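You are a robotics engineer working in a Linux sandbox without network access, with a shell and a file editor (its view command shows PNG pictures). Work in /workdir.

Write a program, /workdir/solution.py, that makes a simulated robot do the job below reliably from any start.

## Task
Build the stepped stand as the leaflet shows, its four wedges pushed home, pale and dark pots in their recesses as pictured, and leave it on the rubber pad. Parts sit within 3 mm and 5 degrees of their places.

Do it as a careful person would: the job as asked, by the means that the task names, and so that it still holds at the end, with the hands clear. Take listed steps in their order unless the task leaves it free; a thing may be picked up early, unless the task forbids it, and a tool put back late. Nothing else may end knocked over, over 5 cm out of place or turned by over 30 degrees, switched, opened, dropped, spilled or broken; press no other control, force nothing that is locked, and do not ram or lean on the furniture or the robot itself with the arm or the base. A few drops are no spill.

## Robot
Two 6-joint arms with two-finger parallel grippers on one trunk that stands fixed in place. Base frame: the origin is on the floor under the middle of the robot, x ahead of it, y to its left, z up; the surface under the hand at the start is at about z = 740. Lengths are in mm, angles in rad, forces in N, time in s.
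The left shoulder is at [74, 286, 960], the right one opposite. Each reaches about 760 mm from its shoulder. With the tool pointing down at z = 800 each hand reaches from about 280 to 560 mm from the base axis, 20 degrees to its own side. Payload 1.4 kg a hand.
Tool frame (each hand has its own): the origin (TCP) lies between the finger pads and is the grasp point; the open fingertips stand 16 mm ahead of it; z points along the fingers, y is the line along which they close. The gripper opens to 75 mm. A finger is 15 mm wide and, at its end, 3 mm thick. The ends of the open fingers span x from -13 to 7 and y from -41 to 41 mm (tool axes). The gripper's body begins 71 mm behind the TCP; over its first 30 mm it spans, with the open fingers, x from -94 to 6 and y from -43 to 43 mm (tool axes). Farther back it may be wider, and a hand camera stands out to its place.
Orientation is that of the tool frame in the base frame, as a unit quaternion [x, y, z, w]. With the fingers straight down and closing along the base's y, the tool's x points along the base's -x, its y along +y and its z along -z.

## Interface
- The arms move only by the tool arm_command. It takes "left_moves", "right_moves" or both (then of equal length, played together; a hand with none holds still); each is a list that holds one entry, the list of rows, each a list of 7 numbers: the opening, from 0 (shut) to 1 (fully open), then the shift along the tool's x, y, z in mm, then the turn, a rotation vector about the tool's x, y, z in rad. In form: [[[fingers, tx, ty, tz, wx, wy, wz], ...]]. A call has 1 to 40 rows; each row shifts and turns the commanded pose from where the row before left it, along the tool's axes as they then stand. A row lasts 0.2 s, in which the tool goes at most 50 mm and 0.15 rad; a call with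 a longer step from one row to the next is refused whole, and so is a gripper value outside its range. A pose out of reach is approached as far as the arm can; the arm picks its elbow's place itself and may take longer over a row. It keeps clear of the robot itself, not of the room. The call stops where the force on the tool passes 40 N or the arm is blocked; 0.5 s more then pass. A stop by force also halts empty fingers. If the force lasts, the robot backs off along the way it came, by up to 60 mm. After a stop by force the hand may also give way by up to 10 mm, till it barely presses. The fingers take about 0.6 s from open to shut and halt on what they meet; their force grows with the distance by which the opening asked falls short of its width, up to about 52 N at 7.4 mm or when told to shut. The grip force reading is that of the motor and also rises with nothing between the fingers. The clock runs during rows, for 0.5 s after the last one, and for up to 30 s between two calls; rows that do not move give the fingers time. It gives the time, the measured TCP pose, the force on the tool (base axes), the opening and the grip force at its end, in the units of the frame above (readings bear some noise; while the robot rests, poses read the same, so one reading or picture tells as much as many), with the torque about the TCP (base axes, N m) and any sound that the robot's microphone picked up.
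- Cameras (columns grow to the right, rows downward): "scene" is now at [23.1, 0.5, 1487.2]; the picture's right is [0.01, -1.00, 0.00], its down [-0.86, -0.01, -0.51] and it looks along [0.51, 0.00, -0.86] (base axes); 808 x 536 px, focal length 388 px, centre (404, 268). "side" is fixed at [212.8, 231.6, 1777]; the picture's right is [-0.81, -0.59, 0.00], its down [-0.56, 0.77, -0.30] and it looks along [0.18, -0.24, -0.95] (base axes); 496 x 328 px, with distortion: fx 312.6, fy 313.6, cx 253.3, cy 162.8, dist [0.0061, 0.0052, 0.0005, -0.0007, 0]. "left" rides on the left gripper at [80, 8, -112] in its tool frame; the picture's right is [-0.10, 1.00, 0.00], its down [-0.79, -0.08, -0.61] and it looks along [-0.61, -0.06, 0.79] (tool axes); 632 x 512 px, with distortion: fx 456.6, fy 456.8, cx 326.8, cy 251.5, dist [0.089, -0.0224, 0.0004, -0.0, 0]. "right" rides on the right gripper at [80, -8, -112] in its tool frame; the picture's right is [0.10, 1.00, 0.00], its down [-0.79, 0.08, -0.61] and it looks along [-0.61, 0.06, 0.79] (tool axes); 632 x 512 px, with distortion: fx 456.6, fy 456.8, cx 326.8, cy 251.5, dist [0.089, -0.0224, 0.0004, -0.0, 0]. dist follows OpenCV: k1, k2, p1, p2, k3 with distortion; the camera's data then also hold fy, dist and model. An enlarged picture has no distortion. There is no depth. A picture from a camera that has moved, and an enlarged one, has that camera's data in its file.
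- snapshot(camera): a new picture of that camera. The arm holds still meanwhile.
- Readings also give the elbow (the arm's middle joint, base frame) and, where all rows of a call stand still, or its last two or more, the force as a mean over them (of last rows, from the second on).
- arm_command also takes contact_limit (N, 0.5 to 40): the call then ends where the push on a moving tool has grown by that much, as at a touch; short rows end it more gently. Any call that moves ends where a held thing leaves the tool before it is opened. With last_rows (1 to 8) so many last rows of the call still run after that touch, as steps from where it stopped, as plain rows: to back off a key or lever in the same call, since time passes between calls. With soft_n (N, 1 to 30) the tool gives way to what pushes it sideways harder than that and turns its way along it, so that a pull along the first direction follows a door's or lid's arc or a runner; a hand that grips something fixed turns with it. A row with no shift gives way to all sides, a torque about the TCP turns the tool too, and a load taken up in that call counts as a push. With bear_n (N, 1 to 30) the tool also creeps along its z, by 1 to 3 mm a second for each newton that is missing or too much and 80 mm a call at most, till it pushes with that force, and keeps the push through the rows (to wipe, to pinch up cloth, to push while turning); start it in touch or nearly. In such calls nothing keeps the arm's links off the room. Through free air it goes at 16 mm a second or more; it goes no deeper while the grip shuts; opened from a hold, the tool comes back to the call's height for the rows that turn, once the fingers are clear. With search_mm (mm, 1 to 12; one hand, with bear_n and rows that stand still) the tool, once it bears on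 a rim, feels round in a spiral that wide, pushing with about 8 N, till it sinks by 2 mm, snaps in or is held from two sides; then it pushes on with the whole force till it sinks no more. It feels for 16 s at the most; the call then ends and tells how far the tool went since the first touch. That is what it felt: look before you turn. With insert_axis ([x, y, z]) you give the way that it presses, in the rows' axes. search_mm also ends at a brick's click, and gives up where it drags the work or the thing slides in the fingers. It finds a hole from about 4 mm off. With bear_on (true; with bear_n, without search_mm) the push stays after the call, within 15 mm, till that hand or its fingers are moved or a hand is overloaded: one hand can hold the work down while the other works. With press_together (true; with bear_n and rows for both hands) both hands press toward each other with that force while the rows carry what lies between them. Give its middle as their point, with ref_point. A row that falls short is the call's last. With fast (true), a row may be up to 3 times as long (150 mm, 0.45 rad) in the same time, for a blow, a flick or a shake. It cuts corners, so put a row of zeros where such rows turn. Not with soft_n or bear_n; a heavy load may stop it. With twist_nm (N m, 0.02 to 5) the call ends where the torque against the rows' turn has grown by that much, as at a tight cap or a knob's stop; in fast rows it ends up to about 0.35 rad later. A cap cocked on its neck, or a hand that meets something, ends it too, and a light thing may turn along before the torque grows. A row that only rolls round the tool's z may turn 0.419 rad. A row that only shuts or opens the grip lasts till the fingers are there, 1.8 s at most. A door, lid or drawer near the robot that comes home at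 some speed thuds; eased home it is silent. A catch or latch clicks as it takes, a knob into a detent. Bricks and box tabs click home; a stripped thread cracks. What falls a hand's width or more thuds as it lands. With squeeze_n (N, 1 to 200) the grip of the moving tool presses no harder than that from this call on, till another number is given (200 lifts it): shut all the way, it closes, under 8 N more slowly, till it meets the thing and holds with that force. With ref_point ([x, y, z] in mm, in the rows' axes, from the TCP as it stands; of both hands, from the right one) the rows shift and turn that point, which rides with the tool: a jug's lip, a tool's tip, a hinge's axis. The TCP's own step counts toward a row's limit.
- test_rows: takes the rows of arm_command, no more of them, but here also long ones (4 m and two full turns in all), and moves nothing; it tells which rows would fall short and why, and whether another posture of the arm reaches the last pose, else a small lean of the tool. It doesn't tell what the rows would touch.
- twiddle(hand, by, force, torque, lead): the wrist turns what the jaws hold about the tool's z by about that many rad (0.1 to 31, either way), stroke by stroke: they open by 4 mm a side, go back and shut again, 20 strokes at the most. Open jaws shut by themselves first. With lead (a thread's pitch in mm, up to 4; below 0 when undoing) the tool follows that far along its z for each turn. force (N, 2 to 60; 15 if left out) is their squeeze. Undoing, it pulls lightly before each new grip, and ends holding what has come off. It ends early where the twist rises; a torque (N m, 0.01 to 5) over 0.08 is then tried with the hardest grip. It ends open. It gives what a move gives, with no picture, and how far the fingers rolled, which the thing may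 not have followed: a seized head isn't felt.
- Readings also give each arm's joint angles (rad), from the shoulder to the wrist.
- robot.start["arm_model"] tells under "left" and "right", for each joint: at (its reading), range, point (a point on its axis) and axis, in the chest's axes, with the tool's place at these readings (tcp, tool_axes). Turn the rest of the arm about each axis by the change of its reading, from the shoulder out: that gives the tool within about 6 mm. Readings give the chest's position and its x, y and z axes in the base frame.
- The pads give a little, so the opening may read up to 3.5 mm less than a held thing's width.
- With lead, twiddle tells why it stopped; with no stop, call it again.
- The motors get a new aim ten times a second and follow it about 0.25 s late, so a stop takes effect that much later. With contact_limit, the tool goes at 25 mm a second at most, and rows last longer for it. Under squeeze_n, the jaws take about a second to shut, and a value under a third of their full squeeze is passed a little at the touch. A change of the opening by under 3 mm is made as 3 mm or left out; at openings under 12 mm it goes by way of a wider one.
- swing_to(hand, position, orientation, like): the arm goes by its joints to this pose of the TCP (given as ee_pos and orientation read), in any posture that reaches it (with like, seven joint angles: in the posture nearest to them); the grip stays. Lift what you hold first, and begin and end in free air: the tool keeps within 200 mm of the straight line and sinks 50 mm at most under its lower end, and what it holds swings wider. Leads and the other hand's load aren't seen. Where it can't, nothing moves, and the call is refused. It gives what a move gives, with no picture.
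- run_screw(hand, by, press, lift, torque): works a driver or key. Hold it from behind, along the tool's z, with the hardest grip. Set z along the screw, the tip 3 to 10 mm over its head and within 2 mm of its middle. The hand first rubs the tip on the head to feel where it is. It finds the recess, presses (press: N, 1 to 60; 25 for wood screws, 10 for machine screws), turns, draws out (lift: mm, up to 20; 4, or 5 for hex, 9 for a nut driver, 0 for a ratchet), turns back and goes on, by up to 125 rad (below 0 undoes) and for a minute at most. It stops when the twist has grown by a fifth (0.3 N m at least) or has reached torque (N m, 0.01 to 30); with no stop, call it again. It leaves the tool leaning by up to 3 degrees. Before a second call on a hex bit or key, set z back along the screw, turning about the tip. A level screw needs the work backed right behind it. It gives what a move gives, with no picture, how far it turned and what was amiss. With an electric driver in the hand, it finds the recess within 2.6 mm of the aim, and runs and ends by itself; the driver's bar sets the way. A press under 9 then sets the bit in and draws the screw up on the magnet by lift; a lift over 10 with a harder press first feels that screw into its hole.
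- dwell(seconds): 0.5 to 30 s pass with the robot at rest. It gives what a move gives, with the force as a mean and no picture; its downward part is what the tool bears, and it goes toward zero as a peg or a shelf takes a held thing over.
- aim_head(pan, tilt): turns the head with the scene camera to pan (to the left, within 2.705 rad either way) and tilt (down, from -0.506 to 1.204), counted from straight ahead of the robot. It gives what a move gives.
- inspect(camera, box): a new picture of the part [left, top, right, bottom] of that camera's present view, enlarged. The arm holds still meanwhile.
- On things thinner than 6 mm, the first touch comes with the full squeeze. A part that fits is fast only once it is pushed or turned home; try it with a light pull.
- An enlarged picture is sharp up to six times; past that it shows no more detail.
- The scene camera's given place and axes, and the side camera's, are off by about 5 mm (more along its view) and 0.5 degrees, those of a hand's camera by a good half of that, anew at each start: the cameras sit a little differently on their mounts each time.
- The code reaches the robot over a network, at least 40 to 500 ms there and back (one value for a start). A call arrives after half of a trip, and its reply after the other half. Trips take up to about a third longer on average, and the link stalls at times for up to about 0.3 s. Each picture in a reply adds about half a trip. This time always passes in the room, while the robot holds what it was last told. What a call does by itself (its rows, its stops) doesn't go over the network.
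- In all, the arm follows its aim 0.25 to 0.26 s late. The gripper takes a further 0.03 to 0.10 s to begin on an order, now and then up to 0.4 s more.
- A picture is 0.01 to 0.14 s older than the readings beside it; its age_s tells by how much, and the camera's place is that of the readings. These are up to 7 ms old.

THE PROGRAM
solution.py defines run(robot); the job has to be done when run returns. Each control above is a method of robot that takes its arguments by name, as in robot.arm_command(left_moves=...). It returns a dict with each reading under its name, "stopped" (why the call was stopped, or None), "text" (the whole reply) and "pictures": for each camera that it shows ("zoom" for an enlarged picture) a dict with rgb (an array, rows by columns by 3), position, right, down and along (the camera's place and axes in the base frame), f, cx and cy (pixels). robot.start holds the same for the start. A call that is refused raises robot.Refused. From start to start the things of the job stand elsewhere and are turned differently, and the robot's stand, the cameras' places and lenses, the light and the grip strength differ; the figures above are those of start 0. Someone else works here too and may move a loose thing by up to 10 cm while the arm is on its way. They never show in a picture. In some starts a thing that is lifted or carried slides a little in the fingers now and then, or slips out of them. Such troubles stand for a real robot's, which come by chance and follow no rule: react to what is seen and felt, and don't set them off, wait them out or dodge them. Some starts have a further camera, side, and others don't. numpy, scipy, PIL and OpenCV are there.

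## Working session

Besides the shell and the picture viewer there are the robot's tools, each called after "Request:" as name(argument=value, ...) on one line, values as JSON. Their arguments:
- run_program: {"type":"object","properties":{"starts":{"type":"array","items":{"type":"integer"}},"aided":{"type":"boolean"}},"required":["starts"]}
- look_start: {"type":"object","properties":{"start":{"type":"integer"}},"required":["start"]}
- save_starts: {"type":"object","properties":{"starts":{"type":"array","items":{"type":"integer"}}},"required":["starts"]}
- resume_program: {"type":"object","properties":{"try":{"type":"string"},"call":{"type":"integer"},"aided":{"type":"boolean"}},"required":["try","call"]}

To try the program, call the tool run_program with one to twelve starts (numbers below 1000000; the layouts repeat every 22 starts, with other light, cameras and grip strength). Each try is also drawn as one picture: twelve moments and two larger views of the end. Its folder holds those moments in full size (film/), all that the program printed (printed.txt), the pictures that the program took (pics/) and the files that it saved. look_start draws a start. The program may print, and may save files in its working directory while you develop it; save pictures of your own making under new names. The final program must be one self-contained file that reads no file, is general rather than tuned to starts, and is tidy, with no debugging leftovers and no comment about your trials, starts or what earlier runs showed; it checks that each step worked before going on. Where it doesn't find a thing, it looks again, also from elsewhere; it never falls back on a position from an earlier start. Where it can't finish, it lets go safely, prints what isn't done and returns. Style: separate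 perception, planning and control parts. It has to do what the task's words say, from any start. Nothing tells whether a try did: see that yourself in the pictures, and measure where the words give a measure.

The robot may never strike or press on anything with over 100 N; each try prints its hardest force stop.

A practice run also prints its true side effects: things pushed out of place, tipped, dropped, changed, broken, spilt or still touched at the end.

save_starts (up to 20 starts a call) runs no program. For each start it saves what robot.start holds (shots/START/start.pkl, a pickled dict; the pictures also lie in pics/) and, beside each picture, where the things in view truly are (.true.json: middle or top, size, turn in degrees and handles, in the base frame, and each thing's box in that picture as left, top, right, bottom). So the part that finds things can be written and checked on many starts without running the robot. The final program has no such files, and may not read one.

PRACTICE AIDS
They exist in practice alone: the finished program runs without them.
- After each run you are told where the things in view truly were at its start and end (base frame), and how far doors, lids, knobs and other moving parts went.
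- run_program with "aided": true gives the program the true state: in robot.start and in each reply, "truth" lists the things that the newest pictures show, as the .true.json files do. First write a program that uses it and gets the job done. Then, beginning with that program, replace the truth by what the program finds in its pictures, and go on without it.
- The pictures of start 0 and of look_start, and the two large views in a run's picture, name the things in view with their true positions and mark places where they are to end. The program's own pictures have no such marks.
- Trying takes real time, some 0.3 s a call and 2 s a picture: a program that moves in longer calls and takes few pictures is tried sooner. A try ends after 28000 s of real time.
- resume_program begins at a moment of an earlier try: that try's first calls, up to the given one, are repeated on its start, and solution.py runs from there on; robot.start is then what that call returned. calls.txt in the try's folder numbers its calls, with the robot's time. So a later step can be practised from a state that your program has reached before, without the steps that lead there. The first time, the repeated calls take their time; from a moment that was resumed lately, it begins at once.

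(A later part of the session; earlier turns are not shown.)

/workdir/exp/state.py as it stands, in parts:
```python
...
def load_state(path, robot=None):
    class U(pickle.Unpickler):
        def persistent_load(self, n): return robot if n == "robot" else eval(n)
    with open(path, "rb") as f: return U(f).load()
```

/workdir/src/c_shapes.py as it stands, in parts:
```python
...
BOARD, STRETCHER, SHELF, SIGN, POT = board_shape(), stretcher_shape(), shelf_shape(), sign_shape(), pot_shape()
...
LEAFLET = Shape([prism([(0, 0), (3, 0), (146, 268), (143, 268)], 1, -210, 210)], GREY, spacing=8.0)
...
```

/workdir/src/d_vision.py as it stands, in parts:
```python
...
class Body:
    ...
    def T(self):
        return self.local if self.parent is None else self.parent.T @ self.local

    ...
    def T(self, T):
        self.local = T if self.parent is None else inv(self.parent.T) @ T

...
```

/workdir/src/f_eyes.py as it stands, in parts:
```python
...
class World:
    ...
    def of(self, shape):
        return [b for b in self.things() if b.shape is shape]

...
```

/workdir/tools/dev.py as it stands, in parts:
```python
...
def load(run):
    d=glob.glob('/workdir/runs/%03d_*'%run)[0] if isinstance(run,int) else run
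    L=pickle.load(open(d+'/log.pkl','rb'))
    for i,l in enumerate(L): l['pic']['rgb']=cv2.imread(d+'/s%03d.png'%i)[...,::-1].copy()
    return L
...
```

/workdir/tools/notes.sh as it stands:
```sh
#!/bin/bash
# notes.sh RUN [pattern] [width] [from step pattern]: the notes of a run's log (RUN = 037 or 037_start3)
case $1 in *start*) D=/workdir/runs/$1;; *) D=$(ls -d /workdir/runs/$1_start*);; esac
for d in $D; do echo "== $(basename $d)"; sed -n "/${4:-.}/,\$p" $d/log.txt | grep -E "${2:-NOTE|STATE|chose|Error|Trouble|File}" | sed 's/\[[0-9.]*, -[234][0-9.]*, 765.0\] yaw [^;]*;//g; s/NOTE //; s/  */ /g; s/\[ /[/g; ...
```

```bash
cd /workdir; cat > /tmp/a.py <<'E'
import glob,re,pickle
for s in (23,37,47):
    run='/workdir/runs/044_start%d'%s
    f=max(glob.glob(run+'/state_*.pkl'), key=lambda f:int(re.findall(r'\d+',f)[-1]))
    j=load_state(f)
    print(s,[(n,len(j.world.of(sh))) for n,sh in (('bo',BOARD),('sh',SHELF),('st',STRETCHER),('po',POT),('si',SIGN),('le',LEAFLET))], 'leaflet',[np.round(b.T[:3,3]) for b in j.world.of(LEAFLET)], 'pots',[np.round(b.T[:2,3]).tolist() for b in j.world.of(POT)])
    tr=pickle.load(open(run+'/truths.pkl','rb'))
    seen=set()
    for t in tr:
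        x=t[3]; x=x.get('things',x) if isinstance(x,dict) else x or []
        seen|={tuple(a['centre'][:2]) for a in x if 'pot' in a['name'] and 'centre' in a}
    print('   true',sorted(seen))
E
tools/py /tmp/a.py | sed 's/\.0//g'; for s in 26 32 33 58; do N=9 tools/notes.sh 044_start$s "TROUBLE|NOTE find" 110; done
```

```text
23 [('bo', 2), ('sh', 3), ('st', 2), ('po', 5), ('si', 1), ('le', 1)] leaflet [array([687., -66., 740.])] pots [[320, -437], [288, -333], [657, -341], [415, -419], [579, -215]]
   true [(297, -336), (330, -440), (424, -422), (587, -215)]
37 [('bo', 2), ('sh', 2), ('st', 2), ('po', 6), ('si', 1), ('le', 1)] leaflet [array([602.,  47., 740.])] pots [[475, -155], [310, -351], [228, -318], [389, -369], [560, -379], [553, -284]]
   true [(231, -319), (477, -156), (556, -284), (563, -379)]
47 [('bo', 2), ('sh', 2), ('st', 2), ('po', 6), ('si', 1), ('le', 1)] leaflet [array([618., -82., 740.])] pots [[382, -406], [277, -414], [529, -302], [203, -492], [532, -490], [379, -503]]
   true [(204, -498), (278, -419), (380, -509), (383, -411), (533, -495)]
== 044_start26
[276 447s] TROUBLE the wedge went astray [580.8 -267.3 745. ] [0.7 -0.5 -1.4] 
[289 468s] TROUBLE the wedge went astray [580.7 -266.9 745. ] [0.7 -0.7 0.4] 
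[1021 1705s] TROUBLE the pot went astray [712.5 -240.2 810.6] [4.2 -1.1 -14.9] [330, 23, 835] yaw 91.0 tilt 0 
[1022 1706s] TROUBLE the pot went astray [712.5 -240.2 810.7] [4.2 -1.1 -14.9] [330, 23, 835] yaw 91.0 tilt 0 
[1023 1707s] TROUBLE the pot went astray [712.5 -240.2 810.7] [4.2 -1.1 -14.9] [330, 23, 835] yaw 91.0 tilt 0 
[1024 1708s] TROUBLE the pot went astray [712.5 -240.2 810.7] [4.2 -1.1 -14.9] [330, 23, 835] yaw 91.0 tilt 0 
[1025 1709s] TROUBLE the pot went astray [712.5 -240.1 810.7] [4.2 -1.1 -14.9] [330, 23, 835] yaw 91.0 tilt 0 
== 044_start32
[457 634s] TROUBLE the wedge does not go into its place
[472 646s] TROUBLE the wedge can't be made out in the hand
[486 658s] TROUBLE the wedge can't be made out in the hand
[500 670s] TROUBLE the wedge can't be made out in the hand
[514 682s] TROUBLE the wedge can't be made out in the hand
== 044_start33
[440 774s] TROUBLE the wedge went astray [342.7 -17.2 777.1] [0. 0. 90.7] [339, -118, 779] yaw 89.0 tilt 4 z [
[516 857s] find wedge True [580.5 -42.4 740. ] [0. 0. -43.2]
[519 857s] TROUBLE the wedge can't be brought to its place
[526 865s] TROUBLE the wedge can't be brought to its place
[533 872s] TROUBLE the wedge can't be brought to its place
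[540 880s] TROUBLE the wedge can't be brought to its place
== 044_start58
[773 1154s] TROUBLE the wedge does not sit in its place
[785 1178s] TROUBLE the wedge went astray [459. -19.9 761.7] [-2.3 -5.5 -87.7] [342, -221, 780] yaw 91.0 tilt 
[797 1199s] TROUBLE the wedge went astray [459. -19.9 761.7] [-2.3 -5.5 -87.7] [342, -221, 780] yaw 91.0 tilt 
[809 1220s] TROUBLE the wedge went astray [459. -19.9 761.7] [-2.3 -5.5 -87.7] [342, -221, 780] yaw 91.0 tilt 
[820 1239s] TROUBLE the wedge went astray [459. -19.9 761.7] [-2.3 -5.5 -87.7] [342, -221, 780] yaw 91.0 tilt 
```

```bash
cd /workdir && wc -l src/*.py && ls runs 2>/dev/null | tail -5; ls
```

```text
    74 src/a_geom.py
   150 src/b_kin.py
   214 src/c_shapes.py
   274 src/d_vision.py
    61 src/e_find.py
   202 src/f_eyes.py
   157 src/g_plan.py
   201 src/h_arm.py
   305 src/i_hands.py
   744 src/j_job.py
  2382 total
044_start33
044_start35
044_start37
044_start47
044_start58
exp
old
pics
runs
shots
solution.py
src
start0
tools
```

```bash
cd /workdir && cat src/j_job.py
```

```text
# ---------------------------------------------------------------- the job

SCOOP = 12.0


def board_grasps():
    return [Grasp((x, 0, 88), X, 12, lean, merit=-0.15 * abs(lean - 30) - 0.2 * abs(x - 28), spare=18)
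            for x in (18, 28, 38) for lean in range(15, 60, 5)]


def stretcher_grasps():
    return [Grasp((0, y, -4.5), -Y, 32, lean, tip, merit=-0.15 * abs(lean - 30) - 0.1 * abs(y) - 1.5 * abs(tip))
            for y in (0, 15, 30) for lean in range(15, 50, 5) for tip in (0, 3, 6, 9)]


def wedge_grasps():
    """The hand leans to the wedge's -x side and has its camera there."""
    return [Grasp((0, 0, 30), X, 7, lean, merit=-0.1 * abs(lean - 30), spare=12) for lean in range(8, 58, 2)]


def blind_wedge_grasps():
    """The hand stands almost upright, with its camera on the wedge's +x side."""
    return [Grasp((0, 0, 30), -X, 7, lean, merit=-0.3 * abs(lean + 8), spare=12) for lean in range(-20, 0, 2)]


def shelf_grasps():
    return [Grasp((0, y, 1.5), -Y, 58, lean, tip, merit=-0.15 * abs(lean - 30) - 0.12 * abs(y - 5) - 1.5 * abs(tip))
            for y in (-10, 0, 10, 35) for lean in range(15, 50, 5) for tip in (0, 3, 6)]


def sign_grasps(side):
    return [Grasp((0, side * y, 27), -side * Y, 6, lean, side * tip, spare=16,
                  merit=-0.15 * abs(lean - 30) - 0.05 * abs(y - 20) - 1.5 * abs(tip))
            for y in (0, 20, 40, 60) for lean in range(15, 65, 5) for tip in (0, 3, 6, 9)]


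@functools.cache
def pot_grasps():
    """Round the whole pot or, where there is no room for that, by one wall."""
    leans = range(-15, 70, 5)
    return [Grasp((0, 0, 34), X, 46, lean, 0, -0.15 * abs(lean - 25) - 0.4 * (abs(turn) + abs(18 - spare)), spare, 0, turn)
            for lean in leans for turn, spare in ((0, 18), (0, 12), (12, 20), (-12, 20), (22, 24), (-22, 24))] \
        + [Grasp((2, side * 20.6, 39), X, 4, lean, 0, -18 - 0.15 * abs(lean - 20) - 0.3 * abs(turn), 15, side * -6.2, turn)
           for lean in leans for side in (1, -1) for turn in (0, 13, -13, 25, -25)]


def rim_grasps():
    """The far rim of a shelf's recess."""
    return [Grasp((24.5, y, RECESS_Z + 0.7), -Y, 9, lean, merit=-0.2 * lean, spare=11)
            for y in (RECESS_Y, -RECESS_Y) for lean in range(5, 40, 5)]


def rakes(shape):
    """The open fingertips behind a flat part, just over the table."""
    height = shape.high[2] - shape.low[2]
    return [Grasp((shape.high[0] + 10 + height * math.tan(math.radians(lean)), 0, shape.low[2] + 3), X, 60, lean,
                  merit=-0.2 * lean) for lean in range(20, 70, 5)]


def in_mortise(x, depth, up, droop):
    """A stretcher's pose in the first board's frame: so deep in a mortise, so far over its floor, its far end drooping."""
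    return pose((x, 6, MORTISE_Z - 7 + up), rot(X * -math.radians(droop))) @ pose((0, TENON_END - depth, 6))


def standing(T):
    """The nearest pose that is upright on the pad."""
    return pose((*T[:2, 3], PAD_Z), rot(Z * yaw_of(T)))


def resting_poses(shape):
    """How a part may lie on the table, and the turns about the vertical that tell those poses apart."""
    turns = range(-180 // len(shape.symmetries), 180 // len(shape.symmetries), 5 if shape is POT else 2)
    return [(pose(Z * (TABLE_Z - shape.low[2])), turns)]


class Job:
    def __init__(self, robot):
        self.rig, self.world = Rig(robot), World()
        self.eyes = Eyes(self.rig, self.world)
        self.hands = Hands(self.rig, self.world, self.eyes)
        self.left, self.right = self.rig.arms
        self.used, self.boards, self.frame, self.pale, self.stand = [], [], [], [], None

    # -- finding things

    def outlooks(self, low, high):
        """Views of a rectangle of the table: the scene camera's, then, while a free hand goes from place to place over
        it, the scene camera's again and that hand's."""
        hands, eyes = self.hands, self.eyes
        yield eyes.tiles(low, high)
        for y, x in itertools.product(*(np.linspace(a, b, 2 * math.ceil((b - a) / 330) + 1)[1::2]
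                                        for a, b in zip(low[::-1], high[::-1]))):
            arm = self.left if y > 0 else self.right
            poses = [hand_pose((np.clip(x - back, 240, 440), y, 1010), X, lean) for back, lean in ((60, -15), (140, 0), (220, 10))]
            poses = [T for T in poses if not arm.held and hands.planner(arm).ease([T])]
            if poses:
                hands.travel(arm, poses[0])
                yield eyes.tiles(low, high)
                if eyes.look(arm):
                    yield [eyes.hand_view(arm)]

    def seek(self, low, high, search):
        """Searches a rectangle from more and more places until the search, given the views, tells of success."""
        found = any(search(views) for views in self.outlooks(low, high))
        self.make_way()
        return found

    def make_way(self):
        for arm in self.rig.arms:
            if not arm.held:
                self.hands.park(arm)

    def around(self, low, high):
        """A rectangle given from the pad's middle."""
        return self.world.pad.T[:2, 3] + low, self.world.pad.T[:2, 3] + high

    def start_up(self):
        """Takes the arms out of sight, finds the pad and sets up the hands' cameras."""
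        eyes, world = self.eyes, self.world
        for arm, y in ((self.left, 400), (self.right, -360)):
            above = [shifted(arm.tool.T, Z * up) for up in (50, 25, 0)]
            arm.glide([next((T for T in above if arm.slack(T) > 0.06), above[-1])])
            arm.swing(hand_pose((300, y, 1015), X, 15))
        for y in (-50, 60, -160):
            eyes.face((380, y))
            pads = eyes.search([eyes.wide], (150, -350), (650, 250), "pad", PAD, pose(Z * PAD_Z), range(-20, 21), least=0.5)
            if pads:
                break
        else:
            raise Trouble("the pad is not to be seen")
        world.set_pad(pads[0].T)
        for arm in self.rig.arms:
            pictures = []
            arm.glide([hand_pose((400, 330 if arm.sign > 0 else world.pad.T[1, 3] - 300, 1050), X, 62)])
            for opening in (75, 41, 14):
                arm.set_fingers(opening)
                pictures.append((self.rig.picture(arm.side), arm.opening))
            eyes.calibrate_hand(arm, pictures)
            arm.glide([self.hands.rest_pose(arm)])
        eyes.face(world.pad.T[:2, 3])
        eyes.calibrate_head([eyes.wide, eyes.scene_view(corners_of([world.pad]))])

    def survey(self):
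        """Finds the kit on the table."""
        eyes, world = self.eyes, self.world
        low, high = self.around((-170, -450), (340, 450))
        near = range(-12, 13, 2)
        kit = (("board", BOARD, 2, pose(Z * 745), near, 0.4), ("shelf", SHELF, 3, *resting_poses(SHELF)[0], 0.65),
               ("stretcher", STRETCHER, 2, *resting_poses(STRETCHER)[0], 0.65), ("pot", POT, 6, *resting_poses(POT)[0], 0.65))

        def search(views):
            first = not world.parts
            for name, shape, count, rest, turns, least in kit:
                world.parts += eyes.search(views, low, high, name, shape, rest, turns, count - len(world.of(shape)), least=least)
            if first:
                eyes.calibrate_head(views)
            if len(world.of(BOARD)) == 2 and not world.of(RACK):
                self.boards = sorted(world.of(BOARD), key=lambda b: -b.T[1, 3])
                rack = Body("rack", RACK, shifted(between(*(b.T for b in self.boards), 0.5), -5 * Z), doubt=ON_TABLE)
                world.fixtures.append(rack)
                eyes.fit(views, [rack, *self.boards], [rack, *self.boards]).keep()
            if not world.of(SIGN):
                self.find_sign(views)
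            if not world.of(LEAFLET):
                world.fixtures += eyes.search(views, *self.around((150, -300), (400, 300)), "leaflet", LEAFLET,
                                              pose(Z * TABLE_Z), range(-20, 21), least=0.4)
            return world.of(SIGN) and all(len(world.of(shape)) == count for _, shape, count, *_ in kit)

        if not self.seek(low, high, search):
            raise Trouble("not all of the kit is to be seen")
        self.stand = Body("stand", None, world.pad.T @ pose((-10, -14, 0)))

    def find_sign(self, views):
        """The sign is as green as the table; its holder's front rib shows where it stands."""
        for rib in self.eyes.search(views, *self.around((130, -250), (340, 250)), "rib", SIGN_RIB, pose(Z * TABLE_Z),
                                    range(-20, 21, 2), 3, least=0.4):
            holder = Body("sign holder", SIGN_HOLDER, rib.T, doubt=ON_TABLE)
            sign = Body("sign", SIGN, pose(Z * 5), holder, spread((0.4, 6, 0.05), (0.05, 1, 0.3)))
            fit = self.eyes.fit(views, [holder, sign], [holder, sign])
            if self.eyes.confirms(fit, sign, 0.65):
                fit.keep()
                sign.attach(None)
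                self.world.fixtures.append(holder)
                self.world.parts.append(sign)
                return

    def warm_up(self):
        """Lets each hand see the table from a few sides, which tells its arm's errors."""
        pad = self.world.pad
        for arm, looks in ((self.left, (((-20, 220, 130), X, 10), ((20, 200, 110), -Y, 25))),
                           (self.right, (((0, -130, 250), X, 15), ((0, -80, 200), X, 30)))):
            for point, front, lean in looks:
                self.hands.travel(arm, hand_pose(pad.at(point), front, lean))
                self.eyes.look(arm)
            if arm is self.left:
                self.hands.park(arm)

    def loose(self, *shapes):
        return [b for shape in shapes for b in self.world.of(shape) if b not in self.used]

    def review(self, *shapes):
        """Makes sure that loose parts of some kinds have stayed where they were."""
        parts = [b for b in self.loose(*shapes) if not b.parent]
        if parts:
            view = self.eyes.scene_view(corners_of(parts))
            for part in parts:
                if self.eyes.misses(view, part):
                    raise Lost(part)

    def find(self, part):
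        """Searches for a part where it was, round there, then all over the table; tells whether it was found."""
        eyes, world = self.eyes, self.world
        part.doubt, part.surprise = ON_TABLE, spread((4, 12, 0.1), (0.1, 0.1, 4))
        if eyes.check([part], least=0.65):
            return True

        def search(views):
            for rest, turns in resting_poses(part.shape):
                for body in eyes.search(views, low, high, part.name, part.shape, rest, turns):
                    part.parent, part.local, part.doubt = None, body.T, body.doubt
                    return True

        world.parts.remove(part)
        table, reach = self.around((-180, -450), (450, 480)), 130 + part.shape.high.max()
        low, high = np.clip([part.T[:2, 3] - reach, part.T[:2, 3] + reach], *table)
        found = self.seek(low, high, search)
        if not found:
            low, high = table
            found = self.seek(low, high, search)
        world.parts.append(part)
        self.note("find", part.name, found, P6(part.T))
        return found

    def attempt(self, step, *arguments):
        """Does a step; after a mishap, finds what went astray or backs off, and does it again."""
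        mishap = None
        for _ in range(5):
            try:
                if mishap:
                    self.recover(mishap)
                return step(*arguments)
            except Trouble as trouble:
                self.note("TROUBLE", trouble, *([P6(trouble.part.T), TRUE(trouble.part.name)] if isinstance(trouble, Lost) else []))
                mishap = trouble
        raise mishap

    def recover(self, mishap):
        part = mishap.part if isinstance(mishap, Lost) else None
        for arm in self.rig.arms:
            if part and arm.held is part:
                self.hands.forget(arm)
            elif self.world.pad and not (arm.held and arm.held.shape is BOARD):
                self.hands.withdraw(arm)
        if self.world.pad:
            self.make_way()
        if part and not self.find(part):
            raise Lost(part)
        if self.frame and self.frame[0].parent is self.stand:
            self.watch()

    # -- getting hold of parts

    def fetch(self, arm, parts, grasps, later, ignore=(), doubt=ON_TABLE):
        """Picks up one of some like parts with a grasp that suits its later poses; where there is no such grasp, first
        moves the part to where there is."""
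        hands = self.hands
        if arm.held:
            return arm.held
        part = self.easiest(arm, [part for part in parts if part.parent] or parts, grasps, later, ignore)
        for _ in range(3):
            grasp = part is not self.right.held and hands.choose(arm, part, grasps, later, ignore)
            if grasp:
                hands.take(arm, part, grasp, doubt)
                hands.lift(arm, 25)
                return part
            if part.shape in (STRETCHER, SHELF):
                self.shift(arm, part, grasps, later)
            else:
                self.pass_on(arm, part, grasps, later, ignore, doubt)
        raise Trouble("the %s can't be taken" % part.name)

    def shift(self, arm, part, grasps, later):
        """Rakes a flat part nearer, or drags a shelf away from the trunk, to where the hand can span it."""
        hands, start = self.hands, part.T if part.T[0, 0] > 0 else part.T @ part.shape.symmetries[1]
        for way in sorted([*range(-200, -10, 10), *range(20, 80, 10)], key=abs):
            goal = start @ pose(X * (way + math.copysign(12, way)))
            part.T = start @ pose(X * way)
            fits = self.room_at(part, goal, 4) and hands.choose(arm, part, grasps, later)
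            part.T = start
            means = rakes(part.shape) if way < 0 else rim_grasps() * (part.shape is SHELF)
            grasp = fits and hands.choose(arm, part, means, [shifted(goal, 3 * Z)], turnable=False)
            if grasp:
                return hands.slide(arm, part, grasp, goal, pinch=way > 0)
        raise Trouble("the %s is out of reach" % part.name)

    def room_at(self, part, T, room):
        others = [b for b in self.world.things() + self.world.fences[:1] if b is not part and b.shape is not TABLE]
        return Obstacles(others).clearance([(part.shape, T, 0)], room) >= room

    def easiest(self, arm, parts, grasps, later, ignore):
        """Of like parts, the one that is best taken next."""
        def rank(part):
            grasp = self.hands.choose(arm, part, grasps, later, ignore)
            if grasp:
                return grasp.merit
            return -60 if self.hands.choose(arm, part, grasps, (), ignore) else -100 - part.T[0, 3]

        return max(parts, key=rank) if len(parts) > 1 else parts[0]

    def spots(self, part, taker):
        """Where a part may be set down for a new grip."""
        if part.shape is WEDGE:
            spots = [self.frame[2 + index].T @ pose((0, y, 6), rot(Z * math.radians(turn)))
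< truncated lines 316-434 >
...urn
            tilt += min(4.5, short / 3.3)
        raise Trouble("the stretchers' ends don't rise")

    def thread_on(self):
        """The second board leans back, reaches under the tenons' ends with its mortises' lower edges, scoops them up
        and straightens over them."""
        hands, arm, second = self.hands, self.left, self.boards[1]
        edges = np.array([(x, -6, MORTISE_Z - 7) for x in MORTISE_X])
        edge = edges.mean(0)

        def level():
            ends = self.tenon_ends()
            along = unit((ends[1] - ends[0]) * (1, 1, 0))
            return pose(ends.mean(0), np.array([along, np.cross(Z, along), Z]).T)

        def place(depth, up, lean, frame=None):
            return (level() if frame is None else frame) @ pose((0, -depth, up), rot(X * -math.radians(lean))) @ pose(-edge)

        def depths():
            return -apply(inv(level()), second.at(edges))[:, 1]

        self.hold(self.right, self.boards[0])
        self.hold(arm, second, [self.stand.T @ pose(Y * BOARD_Y), second.T @ pose(Z * 6, rot(X * -math.radians(SCOOP)))])
        self.raise_tenons()
        arm.bear()
        arm.glide([shifted(arm.tool.T, Z * 8)], 0.3)
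        for reach in (1.9, 1.9, 1.2, 2.6, 1.9, 1.2, 2.6):
            hands.bring(arm, place(-5, -3.5, SCOOP), edge, 2.0)
            self.measure_tenons(arm)
            for _ in range(5):
                hands.bring(arm, place(reach, -3.5, SCOOP), edge, 0.7)
                self.measure_tenons(arm)
                miss = apply(inv(place(reach, -3.5, SCOOP)), second.at(edge)) - edge
                self.note("reach", depths(), miss)
                if np.abs(depths() - reach).max() < 0.8 and np.abs(miss).max() < 1.6:
                    break
            frame = level()
            arm.glide([hands.tool_for(arm, place(*stage, frame)) for stage in
                       ((reach, 3.5, SCOOP), (5, 3.5, SCOOP / 2), (10, 2.5, 0), (16, 1.5, -1))], 0.1)
            self.measure_tenons(arm, 0.5)
            self.note("scooped", depths(), arm.force, TRUE("stretcher"), TRUE("board"))
            if depths().min() > 8:
                return
            arm.glide([hands.tool_for(arm, place(-6, 1.5, 0, frame))], 0.15)
            for part, x in zip(self.frame[2:], MORTISE_X):
                part.local = in_mortise(x, TENON, 0, DROOP)
        raise Trouble("the second board does not go onto the tenons")

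    def close_frame(self):
        hands, left, right = self.hands, self.left, self.right
        first, second, *stretchers = self.frame
        left.glide([shifted(left.tool.T, -10 * first.T[:3, 1])], 0.15)
        upright = standing(first.T)
        right.glide([hands.tool_for(right, shifted(upright, -4 * Z))], 0.15)
        for part, x in zip(stretchers, MORTISE_X):
            part.local = in_mortise(x, TENON, 0, -0.5)
        for beyond in (3, 7, 11, 15, 19):
            left.glide([hands.tool_for(left, upright @ pose((0, 2 * BOARD_Y - beyond, 1.5)))], 0.15)
            self.measure_tenons(left, 0.5)
            spans = apply(inv(first.T) @ second.T, [(x, 0, MORTISE_Z) for x in MORTISE_X])[:, 1]
            self.note("spans", beyond, spans, P6(inv(first.T) @ second.T), left.force)
            if beyond > 7 and spans.max() < 2 * BOARD_Y + 0.7:
                break
        if spans.max() > 2 * BOARD_Y + 3:
            raise Trouble("the frame does not close")
        middle = between(first.T, second.T, 0.5)
        hands.let_go(left)
        hands.let_go(right)
        hands.park(left)
        hands.park(right)
        self.stand.T = standing(middle)
        self.watch()

    def slacken(self, amount=0.3):
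        """Allows for the stand having been nudged, and for the play of its joints."""
        plays = [spread((1, 1, 0.01), (0.01, 0.01, 0.5))] + [spread((0.3, 1, 0.1), (0.5, 0.02, 0.5))] * 2 \
            + [spread((0.4, 1, 0.1), (0.02, 1, 0.3))] * 2
        for body, play in zip([self.stand, *self.frame], plays):
            body.doubt, body.surprise = amount ** 2 * play, 9 * play
        return [self.stand, *self.frame]

    def watch(self):
        """Measures the frame afresh, beginning from its parts' due places."""
        places = [-Y * BOARD_Y, Y * BOARD_Y] + [(x, 0, MORTISE_Z - 1) for x in MORTISE_X]
        for part, place in zip(self.frame, places):
            part.parent, part.local = self.stand, pose(place)
        view = self.eyes.scene_view(corners_of(self.frame))
        for amount in (2.0, 0.5):
            fit = self.eyes.fit([view], self.frame, self.slacken(amount))
            fit.keep()
        self.note("watch", P6(self.stand.T), *["%s %.2f" % (P6(part.local), fit.support(part)[1]) for part in self.boards])

    # -- the wedges

    def find_wedges(self):
        eyes, world = self.eyes, self.world
        low, high = self.around((-170, -450), (380, -120))
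        self.review(POT)

        def search(views):
            for holder in eyes.search(views, low, high, "wedge holder", WEDGE_HOLDER, pose(Z * TABLE_Z), range(-12, 13, 2)):
                wedges = [Body("wedge", WEDGE, holder.T @ pose((0, y, 5)), doubt=spread((1, 0.5, 0.05), 1))
                          for y in (51, 17, -17, -51)]
                fit = eyes.fit(views, [holder, *wedges], wedges)
                if sum(eyes.confirms(fit, wedge) for wedge in wedges) >= 2:
                    fit.keep()
                    world.fixtures.append(holder)
                    world.parts += wedges
                    return True

        if not self.seek(low, high, search):
            raise Trouble("the wedges are not to be seen")

    def wedge_joints(self, side, index):
        """The mouth of a slot and the rest of it. A wedge starts close to the board and goes on along the slot's outer
        end, clear of the mortise's floor."""
        stretcher = self.frame[2 + index]

        def path(depth):
            tilt = np.interp(depth, (3, 8, 13, 17), (4.7, 4.0, 4.0, WEDGE_TAPER))
            out = SLOT_END - 6 - max(depth, 0) * math.tan(math.radians(tilt + WEDGE_TAPER)) - np.interp(depth, (3, 8), (2.2, 0))
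            R = rot(X * -side * math.radians(tilt)) @ np.array([-side * Y, side * X, Z]).T
            return stretcher.T @ pose((0, side * out, 6 - depth), R)

        across, along = stretcher.T[:3, :2].T
        mouth = Joint(path, 6, across, (0.7, 2.2), push=(9, 9), enough=2, tight=True)
        rest = Joint(path, WEDGE_HOME, across, mouth.play, push=(13, 13), aside=side * along, enough=1.8, tight=True)
        return mouth, rest

    def wedge(self, side, index):
        hands, stretcher, arm = self.hands, self.frame[2 + index], self.left if side > 0 else self.right
        self.make_way()
        self.review(POT)
        self.watch()
        mouth, joint = self.wedge_joints(side, index)

        def hover():
            return shifted(joint.path(-14), 5 * joint.aside)

        def measure():
            hands.measure(arm, self.slacken(), apply(joint.path(0), 2 * WEDGE.corners))

        part = max(self.loose(WEDGE), key=lambda b: (bool(b.parent), b.T[1, 3]))
        started = part.parent is self.stand
        if started:
            part.T = joint.path(joint.depth(part))
            hands.take(arm, part, arm.grasp, spread(0.5, 0.3))
        else:
            face = apply(inv(stretcher.T), self.boards[side > 0].at((MORTISE_X[index], side * 6, MORTISE_Z + 7)))[1]
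            home = shifted(joint.path(WEDGE_HOME), max(0, abs(face) - BOARD_Y - 6) * joint.aside)
            self.fetch(arm, [part], blind_wedge_grasps() if (side, index) == (-1, 1) else wedge_grasps(), [hover(), home],
                       self.world.of(WEDGE_HOLDER) + [stretcher], spread((1, 1, 0.1), 1.5))
            hands.carry(arm, hover, measure)
        try:
            if not started:
                hands.insert(arm, mouth, measure)
            hands.seat(arm, joint, measure)
        except Trouble:
            if joint.depth(part) < mouth.entered:    # once the slot holds the wedge, drawing it out would lift the frame
                raise
        self.leave(arm, joint, joint.depth(part), Z * 25 + Y * side * 10)

    # -- shelves, sign and pots

    def bridge(self, x, z, depths, side=0):
        """The pose of a part that lies across the boards, so far under the same point of each. It is true to the board on
        one side, or midway."""
        ends = np.array([board.at((x, 0, z)) - Z * depth for board, depth in zip(self.boards, depths)])
        across = unit(ends[1] - ends[0])
        ahead = unit(np.cross(across, Z))
        spare = (ends[1] - ends[0]) / 2 - BOARD_Y * across
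        return pose(ends.mean(0) + side * spare, np.array([ahead, across, np.cross(ahead, across)]).T)

    def end_joints(self, x, z, play, rock=None, enough=1.5):
        """A part goes onto one board and then draws that along till it fits the other, as the two may lean."""
        across = self.stand.T[:3, 1]
        return (Joint(lambda depth: self.bridge(x, z, (depth - 9, depth), 1), 5.5, across, play, Y * BOARD_Y, push=(0, 0),
                      rock=rock, enough=2),
                Joint(lambda depth: self.bridge(x, z, (depth, max(depth, 5.5)), -1), 10, across, play, -Y * BOARD_Y,
                      rock=rock, enough=enough))

    def leave(self, arm, joint, depth=None, way=Z * HOVER):
        """Lets a part go, at home or at the given depth, and makes sure that it sits in its joint."""
        part = arm.held
        self.hands.let_go(arm, self.stand, way)
        part.T = joint.path(joint.home if depth is None else depth)
        part.doubt, part.surprise = spread(1, 0.7), spread(3, 4)
        seen = self.eyes.look(arm, [part, *self.slacken()[:1]], [], corners_of([part]), [part], 0.25)
        self.note("left", part.name, seen, joint.depth(part), P6(inv(joint.path(joint.home)) @ part.T), TRUE(part.name))
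        if not seen and self.eyes.misses(self.eyes.scene_view(corners_of([part])), part, 0.3):
            part.attach(None)
            raise Lost(part)
        if not joint.seats(part):
            raise Trouble("the %s does not sit in its place" % part.name)
        self.used.append(part)

    def shelf(self, level):
        hands, arm, x, z = self.hands, self.left, STEP_X[level], STEP_Z[level] + 10
        if level == 0:
            self.make_way()
            self.watch()
        self.review(SHELF)
        first, second = self.end_joints(x, z, (0.9, 3.0), rock=(2.8, 0.7))

        def hover():
            return self.bridge(x - 6, z, (-14, -10))

        def measure():
            hands.measure(arm, self.slacken()[:3], corners_of([arm.held]))

        self.fetch(arm, self.loose(SHELF), shelf_grasps(), [hover(), first.path(-5), second.path(10)])
        hands.carry(arm, hover, measure)
        hands.insert(arm, first, measure)
        hands.insert(arm, second, measure)
        self.leave(arm, second)

    def sign(self):
        hands, part = self.hands, self.world.of(SIGN)[0]
        self.make_way()
        self.watch()
        forks = Joint(lambda depth: self.bridge(POST_X, SLOT_Z + 22, (depth, depth)), 16, self.stand.T[:3, 0], (1.5, 4),
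                      push=(0, 0), enough=4)
        first, second = self.end_joints(POST_X, SLOT_Z, (1.0, 3), enough=2)

        def measure():
            hands.measure(arm, self.slacken()[:3], corners_of([part]))

        later = [forks.path(-12), first.path(-5), second.path(NOTCH_DEPTH)]
        left = self.left.held or not self.right.held and hands.choose(self.left, part, sign_grasps(1), later)
        arm = self.left if left else self.right
        self.fetch(arm, [part], sign_grasps(arm.sign), later, doubt=spread((1, 3, 0.1), (0.1, 2, 0.5)))
        hands.carry(arm, lambda: forks.path(-12), measure)
        for joint in (forks, first, second):
            hands.insert(arm, joint, measure)
        self.leave(arm, second)
        hands.park(arm)

    def sort_pots(self):
        self.review(POT)
        pots = self.world.of(POT)
        view = self.eyes.scene_view(corners_of(pots))
        pots.sort(key=lambda part: self.eyes.shade(view, part))
        self.note("shades", *[self.eyes.shade(view, part) for part in pots])
        self.pale = pots[3:]

    def pot(self, level, side):
        hands, arm = self.hands, self.right
        shelf = sorted(self.world.of(SHELF), key=lambda b: b.T[2, 3])[level]
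        joint = Joint(lambda depth: shelf.T @ pose((0, side * RECESS_Y, 10 - depth)), 4.5, self.stand.T[:3, 1], (1.6, 2.4),
                      push=(0, 1), rock=(2.5, 2.5), enough=0.8)
        later = [joint.path(-10), joint.path(joint.home)]

        def measure():
            hands.measure(arm, self.slacken()[:1])

        self.make_way()
        self.review(POT)
        self.fetch(arm, [b for b in self.loose(POT) if (b in self.pale) == (PALE_SIDE[level] == side)], pot_grasps(), later)
        hands.carry(arm, lambda: joint.path(-12) @ pose(-4 * X), measure)
        hands.insert(arm, joint, measure)
        self.leave(arm, joint)

    def inspect(self):
        """Looks the finished stand over."""
        self.make_way()
        self.watch()
        view = self.eyes.scene_view(corners_of(self.frame + self.used))
        amiss = [part.name for part in self.used if self.eyes.misses(view, part, 0.3)]
        if amiss:
            raise Trouble("not to be seen in place: " + ", ".join(amiss))

    def note(self, *values):
        pass

    # -- the whole

    def steps(self):
        """The steps in the leaflet's order, each after the name of what it does."""
        return [("finding the kit", step) for step in (self.start_up, self.survey, self.warm_up)] \
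            + [("the first board", self.first_board)] \
            + [("the stretchers", self.stretcher, x) for x in MORTISE_X[::-1]] \
            + [("the second board", step) for step in (self.second_board, self.thread_on, self.close_frame)] \
            + [("the wedges", self.find_wedges)] \
            + [("the wedges", self.wedge, side, index) for index in (0, 1) for side in (-1, 1)] \
            + [("the shelves", self.shelf, level) for level in range(3)] \
            + [("the sign", self.sign), ("the pots", self.sort_pots)] \
            + [("the pots", self.pot, level, side) for level in range(3) for side in (1, -1)] \
            + [("the last check", self.inspect)]

    def give_up(self, reason, undone):
        print("Stopped: %s. Not done: %s." % (reason, ", ".join(dict.fromkeys(undone))))
        for arm in self.rig.arms:
            with contextlib.suppress(Trouble):
                if arm.held:
                    self.hands.lay_aside(arm)
                if self.world.pad:
                    self.hands.park(arm)

    def run(self, first=0):
        steps = self.steps()
        for self.done, (_, *step) in list(enumerate(steps))[first:]:
            try:
                self.attempt(*step)
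            except Trouble as trouble:
                return self.give_up(trouble, [name for name, *_ in steps[self.done:]])
        print("The stand is built.")


def run(robot):
    Job(robot).run()
```

```bash
cd /workdir && sed -n 312,438p src/j_job.py
```

```text
    def spots(self, part, taker):
        """Where a part may be set down for a new grip."""
        if part.shape is WEDGE:
            spots = [self.frame[2 + index].T @ pose((0, y, 6), rot(Z * math.radians(turn)))
                     for index, y, turn in ((1, 0, 0), (0, 0, 90), (0, 40, -30), (0, 0, 0))]
            return spots[taker is self.right:]
        spots = [self.world.pad.T @ pose((x, y, TABLE_Z - PAD_Z)) for x in range(-100, 240, 30) for y in range(-370, -160, 30)]
        spots = [T for T in spots if self.room_at(part, T, 22)]
        return sorted(spots, key=lambda T: np.linalg.norm(T[:3, 3] - part.T[:3, 3]))

    def pass_on(self, taker, part, grasps, later, ignore, doubt):
        """Sets a part down where a hand can take it the way it is needed."""
        hands, giver, start = self.hands, self.right, part.local
        self.make_way()
        for spot in self.spots(part, taker):
            holder, part.parent, part.local = part.parent, None, spot
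            second = hands.choose(taker, part, grasps, later, ignore)
            part.parent, part.local = holder, start
            if second and giver.held:
                first = hands.planner(giver, ignore).ease([hands.tool_for(giver, shifted(spot, 2 * Z))])
            else:
                first = second and hands.choose(giver, part, wedge_grasps() if part.shape is WEDGE else grasps,
                                                [shifted(spot, 2 * Z)], ignore)
            if first:
                break
        else:
            raise Trouble("the %s can't be brought to its place" % part.name)
        if not giver.held:
            hands.take(giver, part, first, doubt)
            hands.lift(giver, 25)
        hands.set_down(giver, spot)
        if taker is not giver:
            hands.park(giver)

    # -- the frame

    def stand_board(self, arm, board, T):
        hands = self.hands
        if arm.held is not board:
            self.hold(arm, board, [T], spread((2, 1, 0.1), (2, 0.1, 0.5)))
            hands.lift(arm, 30)
        hands.carry(arm, lambda: shifted(T, Z * 14), lambda: hands.measure(arm, scene=board.at(BOARD.corners)))
        hands.bring(arm, shifted(T, Z * 3))
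        arm.load = None
        arm.glide([hands.tool_for(arm, shifted(T, -Z * 3))], 0.1)

    def hold(self, arm, board, later=(), doubt=spread((1, 1, 0.2), (1.5, 0.1, 0.5))):
        """Gets hold of a board where it stands."""
        if arm.held is not board:
            grasp = self.hands.choose(arm, board, board_grasps(), later)
            if not grasp:
                raise Trouble("a board can't be taken")
            self.hands.take(arm, board, grasp, doubt)

    def first_board(self):
        self.stand_board(self.right, self.boards[0], self.stand.T @ pose(-Y * BOARD_Y))

    def stretcher(self, x):
        hands, arm, board = self.hands, self.left, self.boards[0]
        tip = -Y * TENON_END

        def place(depth, up=1.0, droop=3.0):
            return board.T @ in_mortise(x, depth, up, droop)

        def measure():
            board.doubt, board.surprise = spread(0.3, 0.15), spread(1.5, 0.7)
            hands.measure(arm, [board], corners_of([board, part]))

        self.hold(self.right, board)
        later = [place(-20, 0), place(TENON, 0)]
        self.review(STRETCHER)
        part = self.fetch(arm, self.loose(STRETCHER), stretcher_grasps(), later)
        hands.carry(arm, lambda: place(-20, 4), measure)
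        joint = Joint(place, 16, Z, (1.1, 2.4), tip, -board.T[:3, 1], push=(3, 3), enough=2)
        hands.insert(arm, joint, measure)
        for beyond in (3, 7, 12):
            arm.glide([hands.tool_for(arm, place(TENON + beyond, 0.3))], 0.15)
            measure()
            self.note("home", joint.depth(part), arm.force)
            if joint.depth(part) > TENON - 1.5:
                break
        arm.glide([hands.tool_for(arm, place(TENON + 2, 0, DROOP))], 0.15)
        measure()
        self.note("lowered", apply(inv(board.T), part.at(tip)), arm.force)
        hands.let_go(arm)
        self.used.append(part)

    def second_board(self):
        if self.right.held is self.boards[0]:
            self.hands.let_go(self.right)
        self.hands.park(self.left)
        self.stand_board(self.right, self.boards[1], self.stand.T @ pose(Y * (TENON_END + 15)))
        self.hands.let_go(self.right)
        self.frame = [*self.boards, *sorted(self.world.of(STRETCHER), key=lambda b: b.T[0, 3])]

    def measure_tenons(self, arm, loose=0.15):
        """Finds the stretchers that hang in the first board; loose is how far they may have been raised, in degrees."""
        first, second, *stretchers = self.frame
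        first.doubt, first.surprise = hinged(spread((0.3, 0.3, 0.1), (0.3, 0.05, 0.2)), -6 * Y), spread(1.5, 1)
        for part in stretchers:
            part.doubt = hinged(spread((0.2, 0.4, 0.05), (loose, 0.05, 0.2)), -Y * BOARD_Y)
            part.surprise = hinged(spread((0.6, 2, 0.1), (2 * loose, 0.1, 1.2)), -Y * BOARD_Y)
        free = [first, *stretchers] + [second] * (arm.held is second)
        if not self.eyes.look(arm, free, stretchers, corners_of(stretchers + [second])):
            raise Trouble("the stretchers can't be made out")

    def tenon_ends(self):
        return np.array([part.at((0, TENON_END, -6)) for part in self.frame[2:]])

    def raise_tenons(self):
        """Tilts the first board back until the stretchers' free ends are higher than the second board's mortises."""
        hands, arm, (first, _, *stretchers) = self.hands, self.right, self.frame
        for part, x in zip(stretchers, MORTISE_X):
            part.parent, part.local = first, in_mortise(x, TENON, 0, DROOP)
        upright, tilt = standing(first.T), 5.0
        for _ in range(6):
            T = turned(upright, upright[:3, 0] * math.radians(tilt), apply(upright, -6 * Y))
            arm.glide([hands.tool_for(arm, shifted(T, -4 * Z))], 0.15)
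            self.measure_tenons(arm)
            short = PAD_Z + 31 - self.tenon_ends()[:, 2].mean()
            self.note("tilt", tilt, P6(first.T), short, *[P6(p.local) for p in stretchers], TRUE("stretcher"))
            if short < 1.5:
                return
            tilt += min(4.5, short / 3.3)
        raise Trouble("the stretchers' ends don't rise")

    def thread_on(self):
```

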